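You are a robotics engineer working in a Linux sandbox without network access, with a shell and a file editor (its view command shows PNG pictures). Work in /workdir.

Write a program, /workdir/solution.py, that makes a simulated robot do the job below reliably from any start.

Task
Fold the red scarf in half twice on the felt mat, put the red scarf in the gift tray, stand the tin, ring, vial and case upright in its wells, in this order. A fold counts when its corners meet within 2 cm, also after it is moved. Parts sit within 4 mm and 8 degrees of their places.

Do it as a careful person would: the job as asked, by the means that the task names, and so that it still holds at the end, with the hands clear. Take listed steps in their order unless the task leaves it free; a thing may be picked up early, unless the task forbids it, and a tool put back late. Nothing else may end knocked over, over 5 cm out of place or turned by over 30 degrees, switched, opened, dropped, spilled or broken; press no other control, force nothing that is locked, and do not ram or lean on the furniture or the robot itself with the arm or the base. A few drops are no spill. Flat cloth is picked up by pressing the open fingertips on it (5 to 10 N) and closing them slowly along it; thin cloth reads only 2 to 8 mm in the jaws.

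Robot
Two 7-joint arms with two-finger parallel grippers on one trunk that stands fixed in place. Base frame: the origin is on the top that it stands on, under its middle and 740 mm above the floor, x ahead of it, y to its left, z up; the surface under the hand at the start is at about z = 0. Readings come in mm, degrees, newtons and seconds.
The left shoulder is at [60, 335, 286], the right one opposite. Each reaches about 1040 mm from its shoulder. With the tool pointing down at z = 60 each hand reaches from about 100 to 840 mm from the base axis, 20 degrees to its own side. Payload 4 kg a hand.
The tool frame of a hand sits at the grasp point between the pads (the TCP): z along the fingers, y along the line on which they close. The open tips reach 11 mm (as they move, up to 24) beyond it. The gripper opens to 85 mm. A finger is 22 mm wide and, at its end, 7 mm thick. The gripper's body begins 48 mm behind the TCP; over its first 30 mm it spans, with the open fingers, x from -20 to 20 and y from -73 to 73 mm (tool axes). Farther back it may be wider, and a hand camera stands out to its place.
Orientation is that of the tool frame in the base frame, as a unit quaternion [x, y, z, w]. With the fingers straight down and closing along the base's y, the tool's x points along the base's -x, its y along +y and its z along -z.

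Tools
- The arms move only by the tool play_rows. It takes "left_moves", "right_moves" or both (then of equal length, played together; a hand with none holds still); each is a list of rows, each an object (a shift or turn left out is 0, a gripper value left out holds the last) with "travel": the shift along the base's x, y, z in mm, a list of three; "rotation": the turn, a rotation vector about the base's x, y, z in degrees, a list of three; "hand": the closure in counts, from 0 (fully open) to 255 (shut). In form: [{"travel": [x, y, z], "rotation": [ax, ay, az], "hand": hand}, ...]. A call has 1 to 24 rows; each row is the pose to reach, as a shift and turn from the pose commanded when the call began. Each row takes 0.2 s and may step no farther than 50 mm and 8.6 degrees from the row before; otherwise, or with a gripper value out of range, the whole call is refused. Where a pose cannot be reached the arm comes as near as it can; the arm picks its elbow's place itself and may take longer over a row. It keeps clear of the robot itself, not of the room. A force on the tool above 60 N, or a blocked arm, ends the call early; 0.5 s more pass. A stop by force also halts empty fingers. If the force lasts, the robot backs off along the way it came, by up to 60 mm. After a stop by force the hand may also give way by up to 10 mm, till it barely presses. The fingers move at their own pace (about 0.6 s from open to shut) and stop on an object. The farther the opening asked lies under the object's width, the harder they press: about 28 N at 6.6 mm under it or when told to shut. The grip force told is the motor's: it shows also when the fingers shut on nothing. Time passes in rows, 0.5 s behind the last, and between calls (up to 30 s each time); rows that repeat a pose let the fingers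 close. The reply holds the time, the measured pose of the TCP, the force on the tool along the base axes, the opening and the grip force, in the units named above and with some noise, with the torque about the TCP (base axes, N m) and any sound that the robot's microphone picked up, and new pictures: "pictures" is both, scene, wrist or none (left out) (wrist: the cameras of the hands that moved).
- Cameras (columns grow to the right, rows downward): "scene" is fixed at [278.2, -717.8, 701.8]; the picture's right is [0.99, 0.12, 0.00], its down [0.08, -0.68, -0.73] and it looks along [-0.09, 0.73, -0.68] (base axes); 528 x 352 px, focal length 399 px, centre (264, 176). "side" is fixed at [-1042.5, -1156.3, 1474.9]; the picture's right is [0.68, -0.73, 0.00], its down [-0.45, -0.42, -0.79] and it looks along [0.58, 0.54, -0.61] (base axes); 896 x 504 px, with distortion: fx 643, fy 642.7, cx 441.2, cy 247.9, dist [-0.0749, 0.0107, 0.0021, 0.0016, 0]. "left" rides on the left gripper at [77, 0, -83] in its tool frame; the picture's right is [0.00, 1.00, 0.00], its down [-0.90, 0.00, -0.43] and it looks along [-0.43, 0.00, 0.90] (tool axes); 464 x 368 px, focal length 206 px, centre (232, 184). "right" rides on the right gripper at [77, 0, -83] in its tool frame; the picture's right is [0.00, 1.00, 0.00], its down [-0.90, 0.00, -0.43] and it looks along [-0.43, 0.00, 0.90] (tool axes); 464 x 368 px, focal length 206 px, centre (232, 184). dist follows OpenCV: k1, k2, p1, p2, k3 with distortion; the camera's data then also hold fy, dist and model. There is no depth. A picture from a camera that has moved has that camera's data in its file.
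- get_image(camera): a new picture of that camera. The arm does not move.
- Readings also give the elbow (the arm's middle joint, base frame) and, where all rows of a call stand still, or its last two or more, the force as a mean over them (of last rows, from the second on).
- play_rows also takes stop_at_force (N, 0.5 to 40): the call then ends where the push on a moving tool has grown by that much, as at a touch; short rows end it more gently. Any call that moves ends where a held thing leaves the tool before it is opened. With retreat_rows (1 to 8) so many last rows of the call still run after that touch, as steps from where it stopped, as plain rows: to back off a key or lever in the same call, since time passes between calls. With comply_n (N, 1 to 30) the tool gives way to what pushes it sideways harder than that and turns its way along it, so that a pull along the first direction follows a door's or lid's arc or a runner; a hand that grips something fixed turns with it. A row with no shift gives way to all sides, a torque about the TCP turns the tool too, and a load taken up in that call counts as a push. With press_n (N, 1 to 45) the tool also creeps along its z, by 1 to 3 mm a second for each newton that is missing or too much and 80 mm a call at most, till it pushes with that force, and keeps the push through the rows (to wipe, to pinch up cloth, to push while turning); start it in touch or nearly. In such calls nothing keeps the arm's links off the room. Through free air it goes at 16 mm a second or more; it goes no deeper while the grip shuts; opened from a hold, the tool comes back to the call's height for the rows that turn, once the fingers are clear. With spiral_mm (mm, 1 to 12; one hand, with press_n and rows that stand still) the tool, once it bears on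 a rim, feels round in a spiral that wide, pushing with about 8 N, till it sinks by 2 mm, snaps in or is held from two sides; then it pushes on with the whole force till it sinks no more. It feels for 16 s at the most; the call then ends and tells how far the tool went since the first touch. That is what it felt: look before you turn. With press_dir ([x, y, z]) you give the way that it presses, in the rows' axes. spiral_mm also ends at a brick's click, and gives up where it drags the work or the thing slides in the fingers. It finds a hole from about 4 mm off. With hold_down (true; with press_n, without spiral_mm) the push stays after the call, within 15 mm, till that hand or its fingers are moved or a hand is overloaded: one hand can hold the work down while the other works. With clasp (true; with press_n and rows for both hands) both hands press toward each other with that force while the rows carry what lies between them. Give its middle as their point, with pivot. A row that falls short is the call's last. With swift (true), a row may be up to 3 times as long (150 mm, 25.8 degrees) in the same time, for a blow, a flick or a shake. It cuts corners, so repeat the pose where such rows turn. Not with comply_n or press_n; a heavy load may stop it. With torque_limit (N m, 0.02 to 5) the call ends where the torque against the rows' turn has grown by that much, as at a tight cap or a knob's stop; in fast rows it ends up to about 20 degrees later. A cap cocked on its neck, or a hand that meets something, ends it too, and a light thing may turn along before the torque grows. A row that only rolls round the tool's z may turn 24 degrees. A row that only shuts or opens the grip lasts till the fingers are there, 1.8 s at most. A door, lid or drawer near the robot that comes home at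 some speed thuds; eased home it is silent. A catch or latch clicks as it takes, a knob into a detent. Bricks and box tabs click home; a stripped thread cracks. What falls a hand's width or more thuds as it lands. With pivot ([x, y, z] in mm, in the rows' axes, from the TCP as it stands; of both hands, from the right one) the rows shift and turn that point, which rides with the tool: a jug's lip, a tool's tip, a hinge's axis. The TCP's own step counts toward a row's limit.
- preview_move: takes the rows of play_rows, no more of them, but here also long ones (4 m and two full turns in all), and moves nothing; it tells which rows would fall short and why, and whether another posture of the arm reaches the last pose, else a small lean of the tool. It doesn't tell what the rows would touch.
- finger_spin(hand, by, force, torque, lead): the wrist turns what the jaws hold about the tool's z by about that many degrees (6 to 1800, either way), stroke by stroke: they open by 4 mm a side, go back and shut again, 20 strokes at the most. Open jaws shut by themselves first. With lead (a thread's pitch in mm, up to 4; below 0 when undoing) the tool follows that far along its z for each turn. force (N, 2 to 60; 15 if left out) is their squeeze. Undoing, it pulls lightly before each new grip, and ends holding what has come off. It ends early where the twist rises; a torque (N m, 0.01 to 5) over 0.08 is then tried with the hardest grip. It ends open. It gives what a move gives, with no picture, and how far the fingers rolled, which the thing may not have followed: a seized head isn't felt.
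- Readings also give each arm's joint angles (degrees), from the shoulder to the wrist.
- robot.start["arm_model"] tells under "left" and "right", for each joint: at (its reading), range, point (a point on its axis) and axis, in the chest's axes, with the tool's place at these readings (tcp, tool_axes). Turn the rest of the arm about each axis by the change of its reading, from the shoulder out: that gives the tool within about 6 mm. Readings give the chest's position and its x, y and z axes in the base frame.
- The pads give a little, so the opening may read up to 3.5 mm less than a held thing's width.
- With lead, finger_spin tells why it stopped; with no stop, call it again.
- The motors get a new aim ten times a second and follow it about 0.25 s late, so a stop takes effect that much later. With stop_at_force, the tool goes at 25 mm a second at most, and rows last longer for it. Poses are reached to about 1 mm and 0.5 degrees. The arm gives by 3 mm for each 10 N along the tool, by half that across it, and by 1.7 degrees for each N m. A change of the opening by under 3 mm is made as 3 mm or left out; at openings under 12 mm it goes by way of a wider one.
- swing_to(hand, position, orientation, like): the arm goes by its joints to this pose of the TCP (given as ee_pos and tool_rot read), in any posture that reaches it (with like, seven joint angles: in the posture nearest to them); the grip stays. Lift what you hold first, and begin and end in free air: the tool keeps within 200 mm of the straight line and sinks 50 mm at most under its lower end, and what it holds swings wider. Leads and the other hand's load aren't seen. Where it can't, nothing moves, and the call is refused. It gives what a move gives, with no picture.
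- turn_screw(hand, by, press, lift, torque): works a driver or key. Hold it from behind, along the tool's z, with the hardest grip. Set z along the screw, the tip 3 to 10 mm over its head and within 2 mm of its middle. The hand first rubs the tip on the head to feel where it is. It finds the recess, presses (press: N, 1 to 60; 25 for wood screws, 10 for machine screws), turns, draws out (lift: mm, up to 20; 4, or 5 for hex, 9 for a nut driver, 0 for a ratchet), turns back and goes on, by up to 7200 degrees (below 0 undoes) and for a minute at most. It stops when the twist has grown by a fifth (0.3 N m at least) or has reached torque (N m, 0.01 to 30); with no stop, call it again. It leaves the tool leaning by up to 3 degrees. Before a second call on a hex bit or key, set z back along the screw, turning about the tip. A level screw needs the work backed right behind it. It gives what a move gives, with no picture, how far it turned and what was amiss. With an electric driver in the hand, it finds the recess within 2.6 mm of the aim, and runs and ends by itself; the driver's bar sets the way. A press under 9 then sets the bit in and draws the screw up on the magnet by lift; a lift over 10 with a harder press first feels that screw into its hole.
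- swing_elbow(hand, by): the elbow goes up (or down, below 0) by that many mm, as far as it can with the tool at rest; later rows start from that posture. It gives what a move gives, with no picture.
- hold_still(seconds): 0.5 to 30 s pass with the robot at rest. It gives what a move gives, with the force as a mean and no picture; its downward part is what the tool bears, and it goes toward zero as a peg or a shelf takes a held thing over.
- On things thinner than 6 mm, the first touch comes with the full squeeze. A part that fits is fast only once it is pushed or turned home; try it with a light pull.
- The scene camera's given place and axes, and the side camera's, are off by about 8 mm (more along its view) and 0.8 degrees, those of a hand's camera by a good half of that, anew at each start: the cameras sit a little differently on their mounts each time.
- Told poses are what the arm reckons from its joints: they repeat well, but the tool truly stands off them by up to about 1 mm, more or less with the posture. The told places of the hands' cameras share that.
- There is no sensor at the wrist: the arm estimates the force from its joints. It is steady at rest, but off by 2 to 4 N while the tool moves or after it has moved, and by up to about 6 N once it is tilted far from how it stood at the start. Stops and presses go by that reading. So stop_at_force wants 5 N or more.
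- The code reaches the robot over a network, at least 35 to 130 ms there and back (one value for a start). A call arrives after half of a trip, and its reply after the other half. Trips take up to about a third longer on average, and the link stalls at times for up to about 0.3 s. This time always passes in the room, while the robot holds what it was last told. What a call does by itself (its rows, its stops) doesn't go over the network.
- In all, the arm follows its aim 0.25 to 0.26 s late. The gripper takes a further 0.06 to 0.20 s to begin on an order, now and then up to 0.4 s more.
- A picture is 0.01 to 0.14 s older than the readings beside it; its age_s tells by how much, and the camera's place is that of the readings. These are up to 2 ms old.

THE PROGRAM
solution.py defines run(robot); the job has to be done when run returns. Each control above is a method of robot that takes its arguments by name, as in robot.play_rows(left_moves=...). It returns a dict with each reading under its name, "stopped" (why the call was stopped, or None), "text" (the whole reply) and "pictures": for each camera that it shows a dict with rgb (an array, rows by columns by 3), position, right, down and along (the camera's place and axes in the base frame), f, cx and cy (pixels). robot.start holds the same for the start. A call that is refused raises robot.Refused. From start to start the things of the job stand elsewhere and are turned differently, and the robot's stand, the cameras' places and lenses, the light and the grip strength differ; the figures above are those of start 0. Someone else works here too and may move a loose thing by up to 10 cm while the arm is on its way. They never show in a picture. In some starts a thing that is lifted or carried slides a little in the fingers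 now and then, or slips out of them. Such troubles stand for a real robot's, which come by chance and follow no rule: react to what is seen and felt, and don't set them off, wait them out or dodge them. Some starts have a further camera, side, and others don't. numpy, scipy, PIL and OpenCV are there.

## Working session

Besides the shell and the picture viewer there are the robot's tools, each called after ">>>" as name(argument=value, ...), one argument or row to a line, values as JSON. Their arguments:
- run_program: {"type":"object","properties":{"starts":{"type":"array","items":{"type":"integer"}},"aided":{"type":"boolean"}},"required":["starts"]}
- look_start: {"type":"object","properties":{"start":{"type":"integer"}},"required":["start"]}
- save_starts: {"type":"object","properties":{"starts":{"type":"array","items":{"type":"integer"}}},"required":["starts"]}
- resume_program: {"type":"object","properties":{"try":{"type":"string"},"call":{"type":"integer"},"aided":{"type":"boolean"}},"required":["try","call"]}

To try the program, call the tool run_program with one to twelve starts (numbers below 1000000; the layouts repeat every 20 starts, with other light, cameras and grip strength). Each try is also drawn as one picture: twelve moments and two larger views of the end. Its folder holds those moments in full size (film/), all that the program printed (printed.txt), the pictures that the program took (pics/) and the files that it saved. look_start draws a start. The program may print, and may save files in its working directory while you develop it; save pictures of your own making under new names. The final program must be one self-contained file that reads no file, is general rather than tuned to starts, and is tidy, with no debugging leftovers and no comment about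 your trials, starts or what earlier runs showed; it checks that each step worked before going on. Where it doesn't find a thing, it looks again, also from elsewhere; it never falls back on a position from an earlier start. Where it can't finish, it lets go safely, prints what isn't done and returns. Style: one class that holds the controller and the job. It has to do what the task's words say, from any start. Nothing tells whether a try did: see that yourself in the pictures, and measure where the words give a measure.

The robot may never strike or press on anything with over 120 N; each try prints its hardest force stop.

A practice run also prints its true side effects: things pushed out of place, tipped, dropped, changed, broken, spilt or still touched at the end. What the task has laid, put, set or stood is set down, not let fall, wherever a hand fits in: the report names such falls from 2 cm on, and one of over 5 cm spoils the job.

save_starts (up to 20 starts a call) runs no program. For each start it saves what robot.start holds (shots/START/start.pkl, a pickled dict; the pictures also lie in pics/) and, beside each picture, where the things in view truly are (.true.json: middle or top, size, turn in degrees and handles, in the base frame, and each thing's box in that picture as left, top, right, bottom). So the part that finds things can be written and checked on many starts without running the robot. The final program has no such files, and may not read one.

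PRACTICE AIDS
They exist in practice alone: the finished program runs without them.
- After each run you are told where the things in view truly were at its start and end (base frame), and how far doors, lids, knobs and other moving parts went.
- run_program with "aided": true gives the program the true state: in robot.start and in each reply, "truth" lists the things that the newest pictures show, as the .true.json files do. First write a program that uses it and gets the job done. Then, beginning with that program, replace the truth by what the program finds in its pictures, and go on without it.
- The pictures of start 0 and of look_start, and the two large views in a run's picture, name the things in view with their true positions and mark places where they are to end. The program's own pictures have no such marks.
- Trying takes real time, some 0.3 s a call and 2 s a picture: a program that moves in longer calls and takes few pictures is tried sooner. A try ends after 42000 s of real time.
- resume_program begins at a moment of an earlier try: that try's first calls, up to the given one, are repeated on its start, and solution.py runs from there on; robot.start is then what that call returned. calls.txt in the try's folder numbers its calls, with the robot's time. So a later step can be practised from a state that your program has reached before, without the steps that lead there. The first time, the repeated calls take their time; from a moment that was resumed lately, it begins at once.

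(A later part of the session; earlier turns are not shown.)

>>> run_program(
  starts=[1056,1057,1058,1059,1060,1061,1062,1063,1064,1065,1066,1067],
)

```text
start 1056: the program ran to its end; ended at 437 s after 247 calls; force stops 0; side effects: none; picture: runs/232_start1056/film.png
truly, at the start (base frame, mm): red scarf middle [400.0, 303.0, 3.0], its own corners [[220.0, 483.0, 3.0], [220.0, 123.0, 3.0], [580.0, 123.0, 3.0], [580.0, 483.0, 3.0]], 100% lying open; felt mat top [460.0, 323.0, 3.0], turned 90.0 degrees; gift tray top [292.0, -87.0, 4.0], turned 90.0 degrees; hair pin tin middle [237.0, -346.0, 13.0], turned -85.0 degrees; wooden scarf ring middle [433.0, -378.0, 13.0], turned 1.0 degrees; glitter vial middle [605.0, -348.0, 21.0], turned -138.0 degrees; brooch case middle [329.0, -384.0, 15.0], turned 121.0 degrees; small wicker basket middle [496.0, -137.0, 20.0], turned -90.0 degrees; gift tray middle [292.0, -127.0, 15.0], turned -90.0 degrees; bare hair stick middle [232.0, -496.0, 22.0], turned -90.0 degrees
truly, at the end (base frame, mm): red scarf middle [288.0, -91.0, 9.0], its own corners [[366.0, -181.0, 5.0], [365.0, -176.0, 4.0], [362.0, -182.0, 4.0], [362.0, -181.0, 5.0]], 20% lying open; felt mat top [460.0, 323.0, 3.0], turned 90.0 degrees; gift tray top [289.0, -94.0, 4.0], turned 90.0 degrees; hair pin tin middle [363.0, -240.0, 21.0], turned -26.0 degrees; wooden scarf ring middle [306.0, -242.0, 21.0], turned -89.0 degrees; glitter vial middle [263.0, -241.0, 29.0], turned 133.0 degrees; brooch case middle [212.0, -240.0, 23.0], turned 91.0 degrees; gift tray middle [289.0, -134.0, 15.0], turned -90.0 degrees; small wicker basket middle [496.0, -137.0, 20.0], turned -90.0 degrees; bare hair stick middle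 [232.0, -496.0, 22.0], turned -90.0 degrees; bare hair stick middle [232.0, -534.0, 22.0], turned -90.0 degrees; stick rest middle [210.0, -535.0, 11.0], turned -90.0 degrees; folded teal t-shirt middle [345.0, 718.0, 31.0], turned -89.0 degrees; bare hair stick middle [232.0, -572.0, 22.0], turned -90.0 degrees; folded teal t-shirt middle [355.0, 722.0, 10.0], turned -91.0 degrees
The scarf lies folded in the tray and the four parts stand in their wells.

start 1057: the program ran to its end; ended at 339 s after 187 calls; force stops 0; side effects: none; picture: runs/232_start1057/film.png
truly, at the start (base frame, mm): red scarf middle [400.0, 353.0, 3.0], its own corners [[220.0, 533.0, 3.0], [220.0, 173.0, 3.0], [580.0, 173.0, 3.0], [580.0, 533.0, 3.0]], 100% lying open; felt mat top [460.0, 373.0, 3.0], turned 90.0 degrees; gift tray top [292.0, -37.0, 4.0], turned 90.0 degrees; hair pin tin middle [339.0, -333.0, 13.0], turned 129.0 degrees; wooden scarf ring middle [109.0, -187.0, 13.0], turned 130.0 degrees; glitter vial middle [527.0, -282.0, 21.0], turned -107.0 degrees; brooch case middle [194.0, -327.0, 15.0], turned -143.0 degrees; small wicker basket middle [516.0, -85.0, 20.0], turned -87.0 degrees; gift tray middle [292.0, -77.0, 15.0], turned -90.0 degrees; bare hair stick middle [232.0, -446.0, 22.0], turned -90.0 degrees; bare hair stick middle [232.0, -484.0, 22.0], turned -90.0 degrees; stick rest middle [210.0, -485.0, 11.0], turned -90.0 degrees; bare hair stick middle [232.0, -522.0, 22.0], turned -90.0 degrees; hair stick pattern card middle [619.0, -645.0, 133.0], turned -90.0 degrees
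truly, at the end (base frame, mm): red scarf middle [291.0, -36.0, 9.0], its own corners [[367.0, -126.0, 6.0], [376.0, -114.0, 5.0], [362.0, -134.0, 4.0], [362.0, -123.0, 5.0]], 22% lying open; felt mat top [460.0, 373.0, 3.0], turned 90.0 degrees; gift tray top [292.0, -38.0, 4.0], turned 90.0 degrees; hair pin tin middle [366.0, -184.0, 21.0], turned 39.0 degrees; wooden scarf ring middle [308.0, -184.0, 21.0], turned 40.0 degrees; glitter vial middle [265.0, -184.0, 29.0], turned 163.0 degrees; brooch case middle [215.0, -184.0, 23.0], turned 180.0 degrees; gift tray middle [292.0, -78.0, 15.0], turned -90.0 degrees; small wicker basket middle [516.0, -85.0, 20.0], turned -87.0 degrees; bare hair stick middle [232.0, -446.0, 22.0], turned -90.0 degrees; bare hair stick middle [232.0, -484.0, 22.0], turned -90.0 degrees; stick rest middle [210.0, -485.0, 11.0], turned -90.0 degrees; folded teal t-shirt middle [345.0, 768.0, 31.0], turned -89.0 degrees; bare hair stick middle [232.0, -522.0, 22.0], turned -90.0 degrees; folded teal t-shirt middle [355.0, 772.0, 10.0], turned -91.0 degrees
The scarf lies folded in the tray and the four parts stand in their wells.

start 1058: the program ran to its end; ended at 326 s after 185 calls; force stops 0; side effects: none; picture: runs/232_start1058/film.png
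truly, at the start (base frame, mm): red scarf middle [350.0, 353.0, 3.0], its own corners [[170.0, 533.0, 3.0], [170.0, 173.0, 3.0], [530.0, 173.0, 3.0], [530.0, 533.0, 3.0]], 100% lying open; felt mat top [410.0, 373.0, 3.0], turned 90.0 degrees; gift tray top [242.0, -38.0, 4.0], turned 90.0 degrees; hair pin tin middle [373.0, -304.0, 13.0], turned -97.0 degrees; wooden scarf ring middle [189.0, -349.0, 13.0], turned 143.0 degrees; glitter vial middle [449.0, -348.0, 21.0], turned 24.0 degrees; brooch case middle [179.0, -275.0, 15.0], turned -66.0 degrees; small wicker basket middle [482.0, -86.0, 20.0], turned -90.0 degrees; gift tray middle [242.0, -78.0, 15.0], turned -90.0 degrees; hair stick pattern card middle [569.0, -645.0, 133.0], turned -90.0 degrees
truly, at the end (base frame, mm): red scarf middle [244.0, -38.0, 9.0], its own corners [[324.0, -128.0, 5.0], [319.0, -123.0, 4.0], [316.0, -130.0, 5.0], [318.0, -127.0, 5.0]], 21% lying open; felt mat top [410.0, 373.0, 3.0], turned 90.0 degrees; gift tray top [243.0, -40.0, 4.0], turned 90.0 degrees; hair pin tin middle [318.0, -186.0, 21.0], turned 172.0 degrees; wooden scarf ring middle [259.0, -187.0, 21.0], turned 172.0 degrees; glitter vial middle [217.0, -187.0, 29.0], turned -67.0 degrees; brooch case middle [167.0, -187.0, 23.0], turned -90.0 degrees; gift tray middle [243.0, -80.0, 15.0], turned -90.0 degrees; small wicker basket middle [482.0, -86.0, 20.0], turned -90.0 degrees; bare hair stick middle [182.0, -447.0, 22.0], turned -90.0 degrees; bare hair stick middle [182.0, -485.0, 22.0], turned -90.0 degrees; stick rest middle [160.0, -485.0, 11.0], turned -90.0 degrees; folded teal t-shirt middle [295.0, 768.0, 31.0], turned -89.0 degrees; bare hair stick middle [182.0, -523.0, 22.0], turned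 -90.0 degrees; folded teal t-shirt middle [305.0, 772.0, 10.0], turned -91.0 degrees
The scarf lies folded in the tray and the four parts stand in their wells.

start 1059: the program ran to its end; ended at 353 s after 188 calls; force stops 0; side effects: none; picture: runs/232_start1059/film.png
truly, at the start (base frame, mm): red scarf middle [350.0, 3.0, 3.0], its own corners [[170.0, 183.0, 3.0], [170.0, -177.0, 3.0], [530.0, -177.0, 3.0], [530.0, 183.0, 3.0]], 100% lying open; felt mat top [410.0, 23.0, 3.0], turned 90.0 degrees; gift tray top [242.0, -387.0, 4.0], turned 90.0 degrees; hair pin tin middle [191.0, -636.0, 13.0], turned 131.0 degrees; wooden scarf ring middle [418.0, -670.0, 13.0], turned 155.0 degrees; glitter vial middle [38.0, -625.0, 21.0], turned -22.0 degrees; brooch case middle [319.0, -651.0, 15.0], turned -34.0 degrees; bare hair stick middle [182.0, -796.0, 22.0], turned -90.0 degrees; bare hair stick middle [182.0, -834.0, 22.0], turned -90.0 degrees; bare hair stick middle [182.0, -872.0, 22.0], turned -90.0 degrees; stick rest middle [160.0, -835.0, 11.0], turned -90.0 degrees; pearl bead middle [210.0, -980.0, 11.0], turned -90.0 degrees; pearl bead middle [160.0, -980.0, 11.0], turned -90.0 degrees; spacer bead middle [110.0, -980.0, 8.0], turned -90.0 degrees; bead tray middle [160.0, -1080.0, 5.0], turned -90.0 degrees; gift tray middle [242.0, -427.0, 15.0], turned -90.0 degrees
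truly, at the end (base frame, mm): red scarf middle [240.0, -384.0, 9.0], its own corners [[321.0, -470.0, 6.0], [323.0, -457.0, 4.0], [320.0, -467.0, 5.0], [320.0, -466.0, 5.0]], 21% lying open; felt mat top [410.0, 23.0, 3.0], turned 90.0 degrees; gift tray top [243.0, -388.0, 4.0], turned 90.0 degrees; hair pin tin middle [318.0, -534.0, 21.0], turned 37.0 degrees; wooden scarf ring middle [260.0, -535.0, 21.0], turned 65.0 degrees; glitter vial middle [217.0, -535.0, 29.0], turned 68.0 degrees; brooch case middle [166.0, -535.0, 23.0], turned -89.0 degrees; gift tray middle [243.0, -428.0, 15.0], turned -90.0 degrees; small wicker basket middle [489.0, -452.0, 20.0], turned -83.0 degrees; bare hair stick middle [182.0, -796.0, 22.0], turned -90.0 degrees; folded teal t-shirt middle [295.0, 418.0, 31.0], turned -89.0 degrees; folded teal t-shirt middle [305.0, 422.0, 10.0], turned -91.0 degrees; bare hair stick middle [182.0, -834.0, 22.0], turned -90.0 degrees; stick rest middle [160.0, -835.0, 11.0], turned -90.0 degrees; bare hair stick middle [182.0, -872.0, 22.0], turned -90.0 degrees; teal t-shirt middle [598.0, 502.0, 40.0], its own corners (two of the hem, then the upper outer ends) [[519.0, 497.0, 9.0], [591.0, 506.0, 9.0], [647.0, 404.0, 9.0], [543.0, 579.0, 9.0]], the middle of its top edge [682.0, 480.0, 13.0], 20% lying open
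The scarf lies folded in the tray and the four parts stand in their wells.

start 1060: the program ran to its end; ended at 350 s after 196 calls; force stops 0; side effects: none; picture: runs/232_start1060/film.png
truly, at the start (base frame, mm): red scarf middle [400.0, 353.0, 3.0], its own corners [[220.0, 533.0, 3.0], [220.0, 173.0, 3.0], [580.0, 173.0, 3.0], [580.0, 533.0, 3.0]], 100% lying open; felt mat top [460.0, 373.0, 3.0], turned 90.0 degrees; gift tray top [292.0, -37.0, 4.0], turned 90.0 degrees; hair pin tin middle [81.0, -224.0, 13.0], turned -163.0 degrees; wooden scarf ring middle [187.0, -309.0, 13.0], turned 4.0 degrees; glitter vial middle [101.0, -143.0, 21.0], turned -26.0 degrees; brooch case middle [392.0, -306.0, 15.0], turned -133.0 degrees; small wicker basket middle [504.0, -78.0, 20.0], turned -91.0 degrees; gift tray middle [292.0, -77.0, 15.0], turned -90.0 degrees; bare hair stick middle [232.0, -446.0, 22.0], turned -90.0 degrees; bare hair stick middle [232.0, -484.0, 22.0], turned -90.0 degrees; stick rest middle [210.0, -485.0, 11.0], turned -90.0 degrees
truly, at the end (base frame, mm): red scarf middle [293.0, -34.0, 9.0], its own corners [[378.0, -121.0, 13.0], [369.0, -117.0, 4.0], [368.0, -121.0, 5.0], [378.0, -115.0, 13.0]], 20% lying open; felt mat top [460.0, 373.0, 3.0], turned 90.0 degrees; gift tray top [292.0, -40.0, 4.0], turned 90.0 degrees; hair pin tin middle [367.0, -187.0, 21.0], turned 107.0 degrees; wooden scarf ring middle [309.0, -188.0, 21.0], turned -44.0 degrees; glitter vial middle [265.0, -188.0, 29.0], turned -116.0 degrees; brooch case middle [215.0, -187.0, 23.0], turned -180.0 degrees; gift tray middle [292.0, -80.0, 15.0], turned -90.0 degrees; small wicker basket middle [504.0, -78.0, 20.0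], turned -91.0 degrees; bare hair stick middle [232.0, -446.0, 22.0], turned -90.0 degrees; bare hair stick middle [232.0, -484.0, 22.0], turned -90.0 degrees; stick rest middle [210.0, -485.0, 11.0], turned -90.0 degrees; folded teal t-shirt middle [345.0, 768.0, 31.0], turned -89.0 degrees; bare hair stick middle [232.0, -522.0, 22.0], turned -90.0 degrees; folded teal t-shirt middle [355.0, 772.0, 10.0], turned -91.0 degrees
The scarf lies folded in the tray and the four parts stand in their wells.

start 1061: the program ran to its end; ended at 411 s after 233 calls; force stops 0; side effects: none; picture: runs/232_start1061/film.png
truly, at the start (base frame, mm): red scarf middle [400.0, 353.0, 3.0], its own corners [[220.0, 533.0, 3.0], [220.0, 173.0, 3.0], [580.0, 173.0, 3.0], [580.0, 533.0, 3.0]], 100% lying open; felt mat top [460.0, 373.0, 3.0], turned 90.0 degrees; gift tray top [292.0, -37.0, 4.0], turned 90.0 degrees; hair pin tin middle [217.0, -318.0, 13.0], turned 50.0 degrees; wooden scarf ring middle [302.0, -301.0, 13.0], turned -33.0 degrees; glitter vial middle [503.0, -315.0, 21.0], turned 85.0 degrees; brooch case middle [396.0, -309.0, 15.0], turned -169.0 degrees; small wicker basket middle [566.0, -109.0, 20.0], turned -74.0 degrees; gift tray middle [292.0, -77.0, 15.0], turned -90.0 degrees; bare hair stick middle [232.0, -446.0, 22.0], turned -90.0 degrees; bare hair stick middle [232.0, -484.0, 22.0], turned -90.0 degrees; stick rest middle [210.0, -485.0, 11.0], turned -90.0 degrees; bare hair stick middle [232.0, -522.0, 22.0], turned -90.0 degrees; hair stick pattern card middle [619.0, -645.0, 133.0], turned -90.0 degrees
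truly, at the end (base frame, mm): red scarf middle [291.0, -33.0, 9.0], its own corners [[373.0, -118.0, 7.0], [377.0, -110.0, 5.0], [365.0, -126.0, 4.0], [370.0, -115.0, 6.0]], 21% lying open; gift tray top [292.0, -38.0, 4.0], turned 90.0 degrees; hair pin tin middle [366.0, -184.0, 21.0], turned 34.0 degrees; wooden scarf ring middle [308.0, -184.0, 21.0], turned -165.0 degrees; glitter vial middle [265.0, -184.0, 29.0], turned -9.0 degrees; brooch case middle [215.0, -186.0, 23.0], turned 90.0 degrees; gift tray middle [292.0, -78.0, 15.0], turned -90.0 degrees; bare hair stick middle [232.0, -446.0, 22.0], turned -90.0 degrees; small wicker basket middle [566.0, -109.0, 20.0], turned -74.0 degrees; bare hair stick middle [232.0, -484.0, 22.0], turned -90.0 degrees; stick rest middle [210.0, -485.0, 11.0], turned -90.0 degrees; folded teal t-shirt middle [345.0, 768.0, 31.0], turned -89.0 degrees; bare hair stick middle [232.0, -522.0, 22.0], turned -90.0 degrees; folded teal t-shirt middle [355.0, 772.0, 10.0], turned -91.0 degrees
The scarf lies folded in the tray and the four parts stand in their wells.

start 1062: the program ran to its end; ended at 346 s after 194 calls; force stops 0; side effects: none; picture: runs/232_start1062/film.png
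truly, at the start (base frame, mm): red scarf middle [400.0, 153.0, 3.0], its own corners [[220.0, 333.0, 3.0], [220.0, -27.0, 3.0], [580.0, -27.0, 3.0], [580.0, 333.0, 3.0]], 100% lying open; felt mat top [460.0, 173.0, 3.0], turned 90.0 degrees; gift tray top [292.0, -238.0, 4.0], turned 90.0 degrees; hair pin tin middle [545.0, -533.0, 13.0], turned -57.0 degrees; wooden scarf ring middle [162.0, -542.0, 13.0], turned -142.0 degrees; glitter vial middle [369.0, -502.0, 21.0], turned 82.0 degrees; brooch case middle [301.0, -531.0, 15.0], turned -171.0 degrees; bare hair stick middle [232.0, -647.0, 22.0], turned -90.0 degrees; bare hair stick middle [232.0, -685.0, 22.0], turned -90.0 degrees; hair stick pattern card middle [619.0, -845.0, 133.0], turned -90.0 degrees; bare hair stick middle [232.0, -723.0, 22.0], turned -90.0 degrees; stick rest middle [210.0, -685.0, 11.0], turned -90.0 degrees; pearl bead middle [260.0, -830.0, 11.0], turned -90.0 degrees; gift tray middle [292.0, -278.0, 15.0], turned -90.0 degrees; pearl bead middle [210.0, -830.0, 11.0], turned -90.0 degrees; small wicker basket middle [531.0, -291.0, 20.0], turned -88.0 degrees
truly, at the end (base frame, mm): red scarf middle [291.0, -238.0, 9.0], its own corners [[374.0, -326.0, 6.0], [369.0, -323.0, 4.0], [364.0, -329.0, 5.0], [363.0, -327.0, 5.0]], 21% lying open; gift tray top [293.0, -241.0, 4.0], turned 90.0 degrees; hair pin tin middle [367.0, -387.0, 21.0], turned -147.0 degrees; wooden scarf ring middle [308.0, -388.0, 21.0], turned -68.0 degrees; glitter vial middle [266.0, -387.0, 29.0], turned -8.0 degrees; brooch case middle [216.0, -388.0, 23.0], turned -90.0 degrees; gift tray middle [293.0, -281.0, 15.0], turned -90.0 degrees; small wicker basket middle [531.0, -291.0, 20.0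], turned -88.0 degrees; bare hair stick middle [232.0, -647.0, 22.0], turned -90.0 degrees; bare hair stick middle [232.0, -685.0, 22.0], turned -90.0 degrees; stick rest middle [210.0, -685.0, 11.0], turned -90.0 degrees; folded teal t-shirt middle [345.0, 568.0, 31.0], turned -89.0 degrees; bare hair stick middle [232.0, -723.0, 22.0], turned -90.0 degrees; folded teal t-shirt middle [355.0, 572.0, 10.0], turned -91.0 degrees
The scarf lies folded in the tray and the four parts stand in their wells.

start 1063: the program ran to its end; ended at 371 s after 199 calls; force stops 0; side effects: none; picture: runs/232_start1063/film.png
truly, at the start (base frame, mm): red scarf middle [400.0, 353.0, 3.0], its own corners [[220.0, 533.0, 3.0], [220.0, 173.0, 3.0], [580.0, 173.0, 3.0], [580.0, 533.0, 3.0]], 100% lying open; felt mat top [460.0, 373.0, 3.0], turned 90.0 degrees; gift tray top [292.0, -37.0, 4.0], turned 90.0 degrees; hair pin tin middle [21.0, -241.0, 13.0], turned 1.0 degrees; wooden scarf ring middle [322.0, -288.0, 13.0], turned 91.0 degrees; glitter vial middle [374.0, -270.0, 21.0], turned -58.0 degrees; brooch case middle [108.0, -138.0, 15.0], turned 102.0 degrees; small wicker basket middle [523.0, -125.0, 20.0], turned -90.0 degrees; gift tray middle [292.0, -77.0, 15.0], turned -90.0 degrees
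truly, at the end (base frame, mm): red scarf middle [297.0, -28.0, 9.0], its own corners [[378.0, -112.0, 6.0], [383.0, -104.0, 4.0], [376.0, -114.0, 5.0], [376.0, -109.0, 5.0]], 21% lying open; felt mat top [460.0, 373.0, 3.0], turned 90.0 degrees; gift tray top [296.0, -33.0, 4.0], turned 90.0 degrees; hair pin tin middle [370.0, -180.0, 21.0], turned -90.0 degrees; wooden scarf ring middle [313.0, -180.0, 21.0], turned 15.0 degrees; glitter vial middle [269.0, -180.0, 29.0], turned -145.0 degrees; brooch case middle [219.0, -180.0, 23.0], turned 0.0 degrees; gift tray middle [296.0, -73.0, 15.0], turned -90.0 degrees; small wicker basket middle [523.0, -125.0, 20.0], turned -90.0 degrees; bare hair stick middle [232.0, -446.0, 22.0], turned -90.0 degrees; bare hair stick middle [232.0, -484.0, 22.0], turned -90.0 degrees; stick rest middle [210.0, -485.0, 11.0], turned -90.0 degrees; folded teal t-shirt middle [345.0, 768.0, 31.0], turned -89.0 degrees; bare hair stick middle [232.0, -522.0, 22.0], turned -90.0 degrees; folded teal t-shirt middle [355.0, 772.0, 10.0], turned -91.0 degrees
The scarf lies folded in the tray and the four parts stand in their wells.

start 1064: the program ran to its end; ended at 333 s after 187 calls; force stops 0; side effects: none; picture: runs/232_start1064/film.png
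truly, at the start (base frame, mm): red scarf middle [400.0, 53.0, 3.0], its own corners [[220.0, 233.0, 3.0], [220.0, -127.0, 3.0], [580.0, -127.0, 3.0], [580.0, 233.0, 3.0]], 100% lying open; felt mat top [460.0, 73.0, 3.0], turned 90.0 degrees; gift tray top [292.0, -337.0, 4.0], turned 90.0 degrees; hair pin tin middle [566.0, -609.0, 13.0], turned 148.0 degrees; wooden scarf ring middle [144.0, -638.0, 13.0], turned 179.0 degrees; glitter vial middle [202.0, -559.0, 21.0], turned -104.0 degrees; brooch case middle [487.0, -625.0, 15.0], turned 161.0 degrees; bare hair stick middle [232.0, -784.0, 22.0], turned -90.0 degrees; bare hair stick middle [232.0, -746.0, 22.0], turned -90.0 degrees; bare hair stick middle [232.0, -822.0, 22.0], turned -90.0 degrees; stick rest middle [210.0, -785.0, 11.0], turned -90.0 degrees; pearl bead middle [210.0, -930.0, 11.0], turned -90.0 degrees; pearl bead middle [260.0, -930.0, 11.0], turned -90.0 degrees; spacer bead middle [160.0, -930.0, 8.0], turned -90.0 degrees; bead tray middle [210.0, -1030.0, 5.0], turned -90.0 degrees; small wicker basket middle [498.0, -390.0, 20.0], turned -91.0 degrees
truly, at the end (base frame, mm): red scarf middle [294.0, -330.0, 9.0], its own corners [[386.0, -406.0, 13.0], [376.0, -408.0, 6.0], [379.0, -409.0, 7.0], [384.0, -404.0, 11.0]], 20% lying open; felt mat top [460.0, 73.0, 3.0], turned 90.0 degrees; gift tray top [294.0, -337.0, 4.0], turned 90.0 degrees; hair pin tin middle [368.0, -483.0, 21.0], turned 89.0 degrees; wooden scarf ring middle [311.0, -484.0, 21.0], turned -91.0 degrees; glitter vial middle [267.0, -484.0, 29.0], turned 167.0 degrees; brooch case middle [217.0, -484.0, 23.0], turned 91.0 degrees; gift tray middle [294.0, -377.0, 15.0], turned -90.0 degrees; small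 wicker basket middle [498.0, -390.0, 20.0], turned -91.0 degrees; bare hair stick middle [232.0, -746.0, 22.0], turned -90.0 degrees; folded teal t-shirt middle [345.0, 468.0, 31.0], turned -89.0 degrees; bare hair stick middle [232.0, -784.0, 22.0], turned -90.0 degrees; folded teal t-shirt middle [355.0, 472.0, 10.0], turned -91.0 degrees; stick rest middle [210.0, -785.0, 11.0], turned -90.0 degrees; bare hair stick middle [232.0, -822.0, 22.0], turned -90.0 degrees
The scarf lies folded in the tray and the four parts stand in their wells.

start 1065: the program ran to its end; ended at 456 s after 247 calls; force stops 0; side effects: none; picture: runs/232_start1065/film.png
truly, at the start (base frame, mm): red scarf middle [400.0, 353.0, 3.0], its own corners [[220.0, 533.0, 3.0], [220.0, 173.0, 3.0], [580.0, 173.0, 3.0], [580.0, 533.0, 3.0]], 100% lying open; felt mat top [460.0, 373.0, 3.0], turned 90.0 degrees; gift tray top [292.0, -38.0, 4.0], turned 90.0 degrees; hair pin tin middle [571.0, -370.0, 13.0], turned -5.0 degrees; wooden scarf ring middle [125.0, -100.0, 13.0], turned -146.0 degrees; glitter vial middle [258.0, -361.0, 21.0], turned -35.0 degrees; brooch case middle [419.0, -350.0, 15.0], turned 14.0 degrees; small wicker basket middle [527.0, -110.0, 20.0], turned -92.0 degrees; gift tray middle [292.0, -78.0, 15.0], turned -90.0 degrees; bare hair stick middle [232.0, -447.0, 22.0], turned -90.0 degrees; bare hair stick middle [232.0, -485.0, 22.0], turned -90.0 degrees; stick rest middle [210.0, -485.0, 11.0], turned -90.0 degrees; bare hair stick middle [232.0, -523.0, 22.0], turned -90.0 degrees; hair stick pattern card middle [619.0, -645.0, 133.0], turned -90.0 degrees
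truly, at the end (base frame, mm): red scarf middle [294.0, -38.0, 8.0], its own corners [[373.0, -122.0, 6.0], [377.0, -119.0, 5.0], [375.0, -127.0, 5.0], [370.0, -124.0, 5.0]], 20% lying open; felt mat top [460.0, 373.0, 3.0], turned 90.0 degrees; gift tray top [294.0, -42.0, 4.0], turned 90.0 degrees; hair pin tin middle [369.0, -189.0, 21.0], turned -97.0 degrees; wooden scarf ring middle [313.0, -188.0, 21.0], turned 125.0 degrees; glitter vial middle [269.0, -189.0, 29.0], turned 10.0 degrees; brooch case middle [219.0, -189.0, 23.0], turned -90.0 degrees; gift tray middle [295.0, -82.0, 15.0], turned -90.0 degrees; small wicker basket middle [527.0, -110.0, 20.0], turned -92.0 degrees; bare hair stick middle [232.0, -447.0, 22.0], turned -90.0 degrees; bare hair stick middle [232.0, -485.0, 22.0], turned -90.0 degrees; stick rest middle [210.0, -485.0, 11.0], turned -90.0 degrees; folded teal t-shirt middle [345.0, 768.0, 31.0], turned -89.0 degrees; bare hair stick middle [232.0, -523.0, 22.0], turned -90.0 degrees; folded teal t-shirt middle [355.0, 772.0, 10.0], turned -91.0 degrees
The scarf lies folded in the tray and the four parts stand in their wells.

start 1066: the program ran to its end; ended at 337 s after 192 calls; force stops 0; side effects: none; picture: runs/232_start1066/film.png
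truly, at the start (base frame, mm): red scarf middle [400.0, -47.0, 3.0], its own corners [[220.0, 133.0, 3.0], [220.0, -227.0, 3.0], [580.0, -227.0, 3.0], [580.0, 133.0, 3.0]], 100% lying open; felt mat top [460.0, -27.0, 3.0], turned 90.0 degrees; gift tray top [292.0, -438.0, 4.0], turned 90.0 degrees; hair pin tin middle [269.0, -767.0, 13.0], turned 86.0 degrees; wooden scarf ring middle [412.0, -722.0, 13.0], turned 141.0 degrees; glitter vial middle [91.0, -730.0, 21.0], turned -140.0 degrees; brooch case middle [123.0, -661.0, 15.0], turned 90.0 degrees; bare hair stick middle [232.0, -847.0, 22.0], turned -90.0 degrees; bare hair stick middle [232.0, -885.0, 22.0], turned -90.0 degrees; stick rest middle [210.0, -885.0, 11.0], turned -90.0 degrees; bare hair stick middle [232.0, -923.0, 22.0], turned -90.0 degrees; gift tray middle [292.0, -478.0, 15.0], turned -90.0 degrees
truly, at the end (base frame, mm): red scarf middle [291.0, -434.0, 9.0], its own corners [[367.0, -524.0, 6.0], [375.0, -512.0, 5.0], [373.0, -519.0, 5.0], [372.0, -516.0, 6.0]], 21% lying open; felt mat top [460.0, -27.0, 3.0], turned 90.0 degrees; gift tray top [292.0, -438.0, 4.0], turned 90.0 degrees; hair pin tin middle [366.0, -585.0, 21.0], turned -4.0 degrees; wooden scarf ring middle [309.0, -586.0, 21.0], turned 50.0 degrees; glitter vial middle [264.0, -585.0, 29.0], turned -50.0 degrees; brooch case middle [215.0, -586.0, 23.0], turned 90.0 degrees; gift tray middle [292.0, -478.0, 15.0], turned -90.0 degrees; small wicker basket middle [496.0, -487.0, 20.0], turned -90.0 degrees; folded teal t-shirt middle [345.0, 368.0, 31.0], turned -89.0 degrees; bare hair stick middle [232.0, -847.0, 22.0], turned -90.0 degrees; folded teal t-shirt middle [355.0, 372.0, 10.0], turned -91.0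 degrees; bare hair stick middle [232.0, -885.0, 22.0], turned -90.0 degrees; stick rest middle [210.0, -885.0, 11.0], turned -90.0 degrees; bare hair stick middle [232.0, -923.0, 22.0], turned -90.0 degrees
The scarf lies folded in the tray and the four parts stand in their wells.

start 1067: the program ran to its end; ended at 378 s after 221 calls; force stops 0; side effects: none; picture: runs/232_start1067/film.png
truly, at the start (base frame, mm): red scarf middle [400.0, 353.0, 3.0], its own corners [[220.0, 533.0, 3.0], [220.0, 173.0, 3.0], [580.0, 173.0, 3.0], [580.0, 533.0, 3.0]], 100% lying open; felt mat top [460.0, 373.0, 3.0], turned 90.0 degrees; gift tray top [292.0, -37.0, 4.0], turned 90.0 degrees; hair pin tin middle [210.0, -329.0, 13.0], turned -32.0 degrees; wooden scarf ring middle [321.0, -326.0, 13.0], turned -25.0 degrees; glitter vial middle [134.0, -225.0, 21.0], turned 160.0 degrees; brooch case middle [548.0, -322.0, 15.0], turned -35.0 degrees; small wicker basket middle [529.0, -102.0, 20.0], turned -93.0 degrees; gift tray middle [292.0, -77.0, 15.0], turned -90.0 degrees; bare hair stick middle [232.0, -446.0, 22.0], turned -90.0 degrees; bare hair stick middle [232.0, -484.0, 22.0], turned -90.0 degrees; stick rest middle [210.0, -485.0, 11.0], turned -90.0 degrees; bare hair stick middle [232.0, -522.0, 22.0], turned -90.0 degrees; hair stick pattern card middle [619.0, -645.0, 133.0], turned -90.0 degrees
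truly, at the end (base frame, mm): red scarf middle [287.0, -32.0, 9.0], its own corners [[370.0, -113.0, 9.0], [372.0, -111.0, 6.0], [363.0, -124.0, 5.0], [363.0, -117.0, 6.0]], 21% lying open; felt mat top [460.0, 373.0, 3.0], turned 90.0 degrees; gift tray top [292.0, -38.0, 4.0], turned 90.0 degrees; hair pin tin middle [366.0, -184.0, 21.0], turned -93.0 degrees; wooden scarf ring middle [309.0, -185.0, 21.0], turned -114.0 degrees; glitter vial middle [265.0, -184.0, 29.0], turned 82.0 degrees; brooch case middle [216.0, -184.0, 23.0], turned -90.0 degrees; gift tray middle [292.0, -78.0, 15.0], turned -90.0 degrees; small wicker basket middle [529.0, -102.0, 20.0], turned -93.0 degrees; bare hair stick middle [232.0, -446.0, 22.0], turned -90.0 degrees; bare hair stick middle [232.0, -484.0, 22.0], turned -90.0 degrees; stick rest middle [210.0, -485.0, 11.0], turned -90.0 degrees; folded teal t-shirt middle [345.0, 768.0, 31.0], turned -89.0 degrees; bare hair stick middle [232.0, -522.0, 22.0], turned -90.0 degrees; folded teal t-shirt middle [355.0, 772.0, 10.0], turned -91.0 degrees
The scarf lies folded in the tray and the four parts stand in their wells.
```

```bash
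cd /workdir; cmp solution.py dev/final_232.py && echo same; cat sp.py; python3 sp.py "[[366.0, -181.0, 5.0], [365.0, -176.0, 4.0], [362.0, -182.0, 4.0], [362.0, -181.0, 5.0]]" "[[367.0, -126.0, 6.0], [376.0, -114.0, 5.0], [362.0, -134.0, 4.0], [362.0, -123.0, 5.0]]" "[[324.0, -128.0, 5.0], [319.0, -123.0, 4.0], [316.0, -130.0, 5.0], [318.0, -127.0, 5.0]]" "[[321.0, -470.0, 6.0], [323.0, -457.0, 4.0], [320.0, -467.0, 5.0], [320.0, -466.0, 5.0]]" "[[378.0, -121.0, 13.0], [369.0, -117.0, 4.0], [368.0, -121.0, 5.0], [378.0, -115.0, 13.0]]" "[[373.0, -118.0, 7.0], [377.0, -110.0, 5.0], [365.0, -126.0, 4.0], [370.0, -115.0, 6.0]]" "[[374.0, -326.0, 6.0], [369.0, -323.0, 4.0], [364.0, -329.0, 5.0], [363.0, -327.0, 5.0]]" "[[378.0, -112.0, 6.0], [383.0, -104.0, 4.0], [376.0, -114.0, 5.0], [376.0, -109.0, 5.0]]" "[[386.0, -406.0, 13.0], [376.0, -408.0, 6.0], [379.0, -409.0, 7.0], [384.0, -404.0, 11.0]]" "[[373.0, -122.0, 6.0], [377.0, -119.0, 5.0], [375.0, -127.0, 5.0], [370.0, -124.0, 5.0]]" "[[367.0, -524.0, 6.0], [375.0, -512.0, 5.0], [373.0, -519.0, 5.0], [372.0, -516.0, 6.0]]" "[[370.0, -113.0, 9.0], [372.0, -111.0, 6.0], [363.0, -124.0, 5.0], [363.0, -117.0, 6.0]]"
```

```text
same
import sys,json,numpy as np
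for a in sys.argv[1:]:
    C=np.array(json.loads(a),float); D=np.linalg.norm(C[:,None]-C,axis=2); print(round(D.max(),1),'pairs',round(max(D[0,1],D[1,2],D[2,3],D[0,3]),1),'xy',round(np.linalg.norm((C[:,None]-C)[...,:2],axis=2).max(),1))
6.7 pairs 6.7 xy 6.7
24.4 pairs 24.4 xy 24.4
8.2 pairs 7.7 xy 8.2
13.3 pairs 13.3 xy 13.2
14.1 pairs 14.1 xy 11.7
20.0 pairs 20.0 xy 20.0
11.1 pairs 11.1 xy 11.0
12.2 pairs 12.2 xy 12.2
12.4 pairs 12.4 xy 10.2
8.6 pairs 8.2 xy 8.6
14.5 pairs 14.5 xy 14.4
15.8 pairs 15.8 xy 15.8
```

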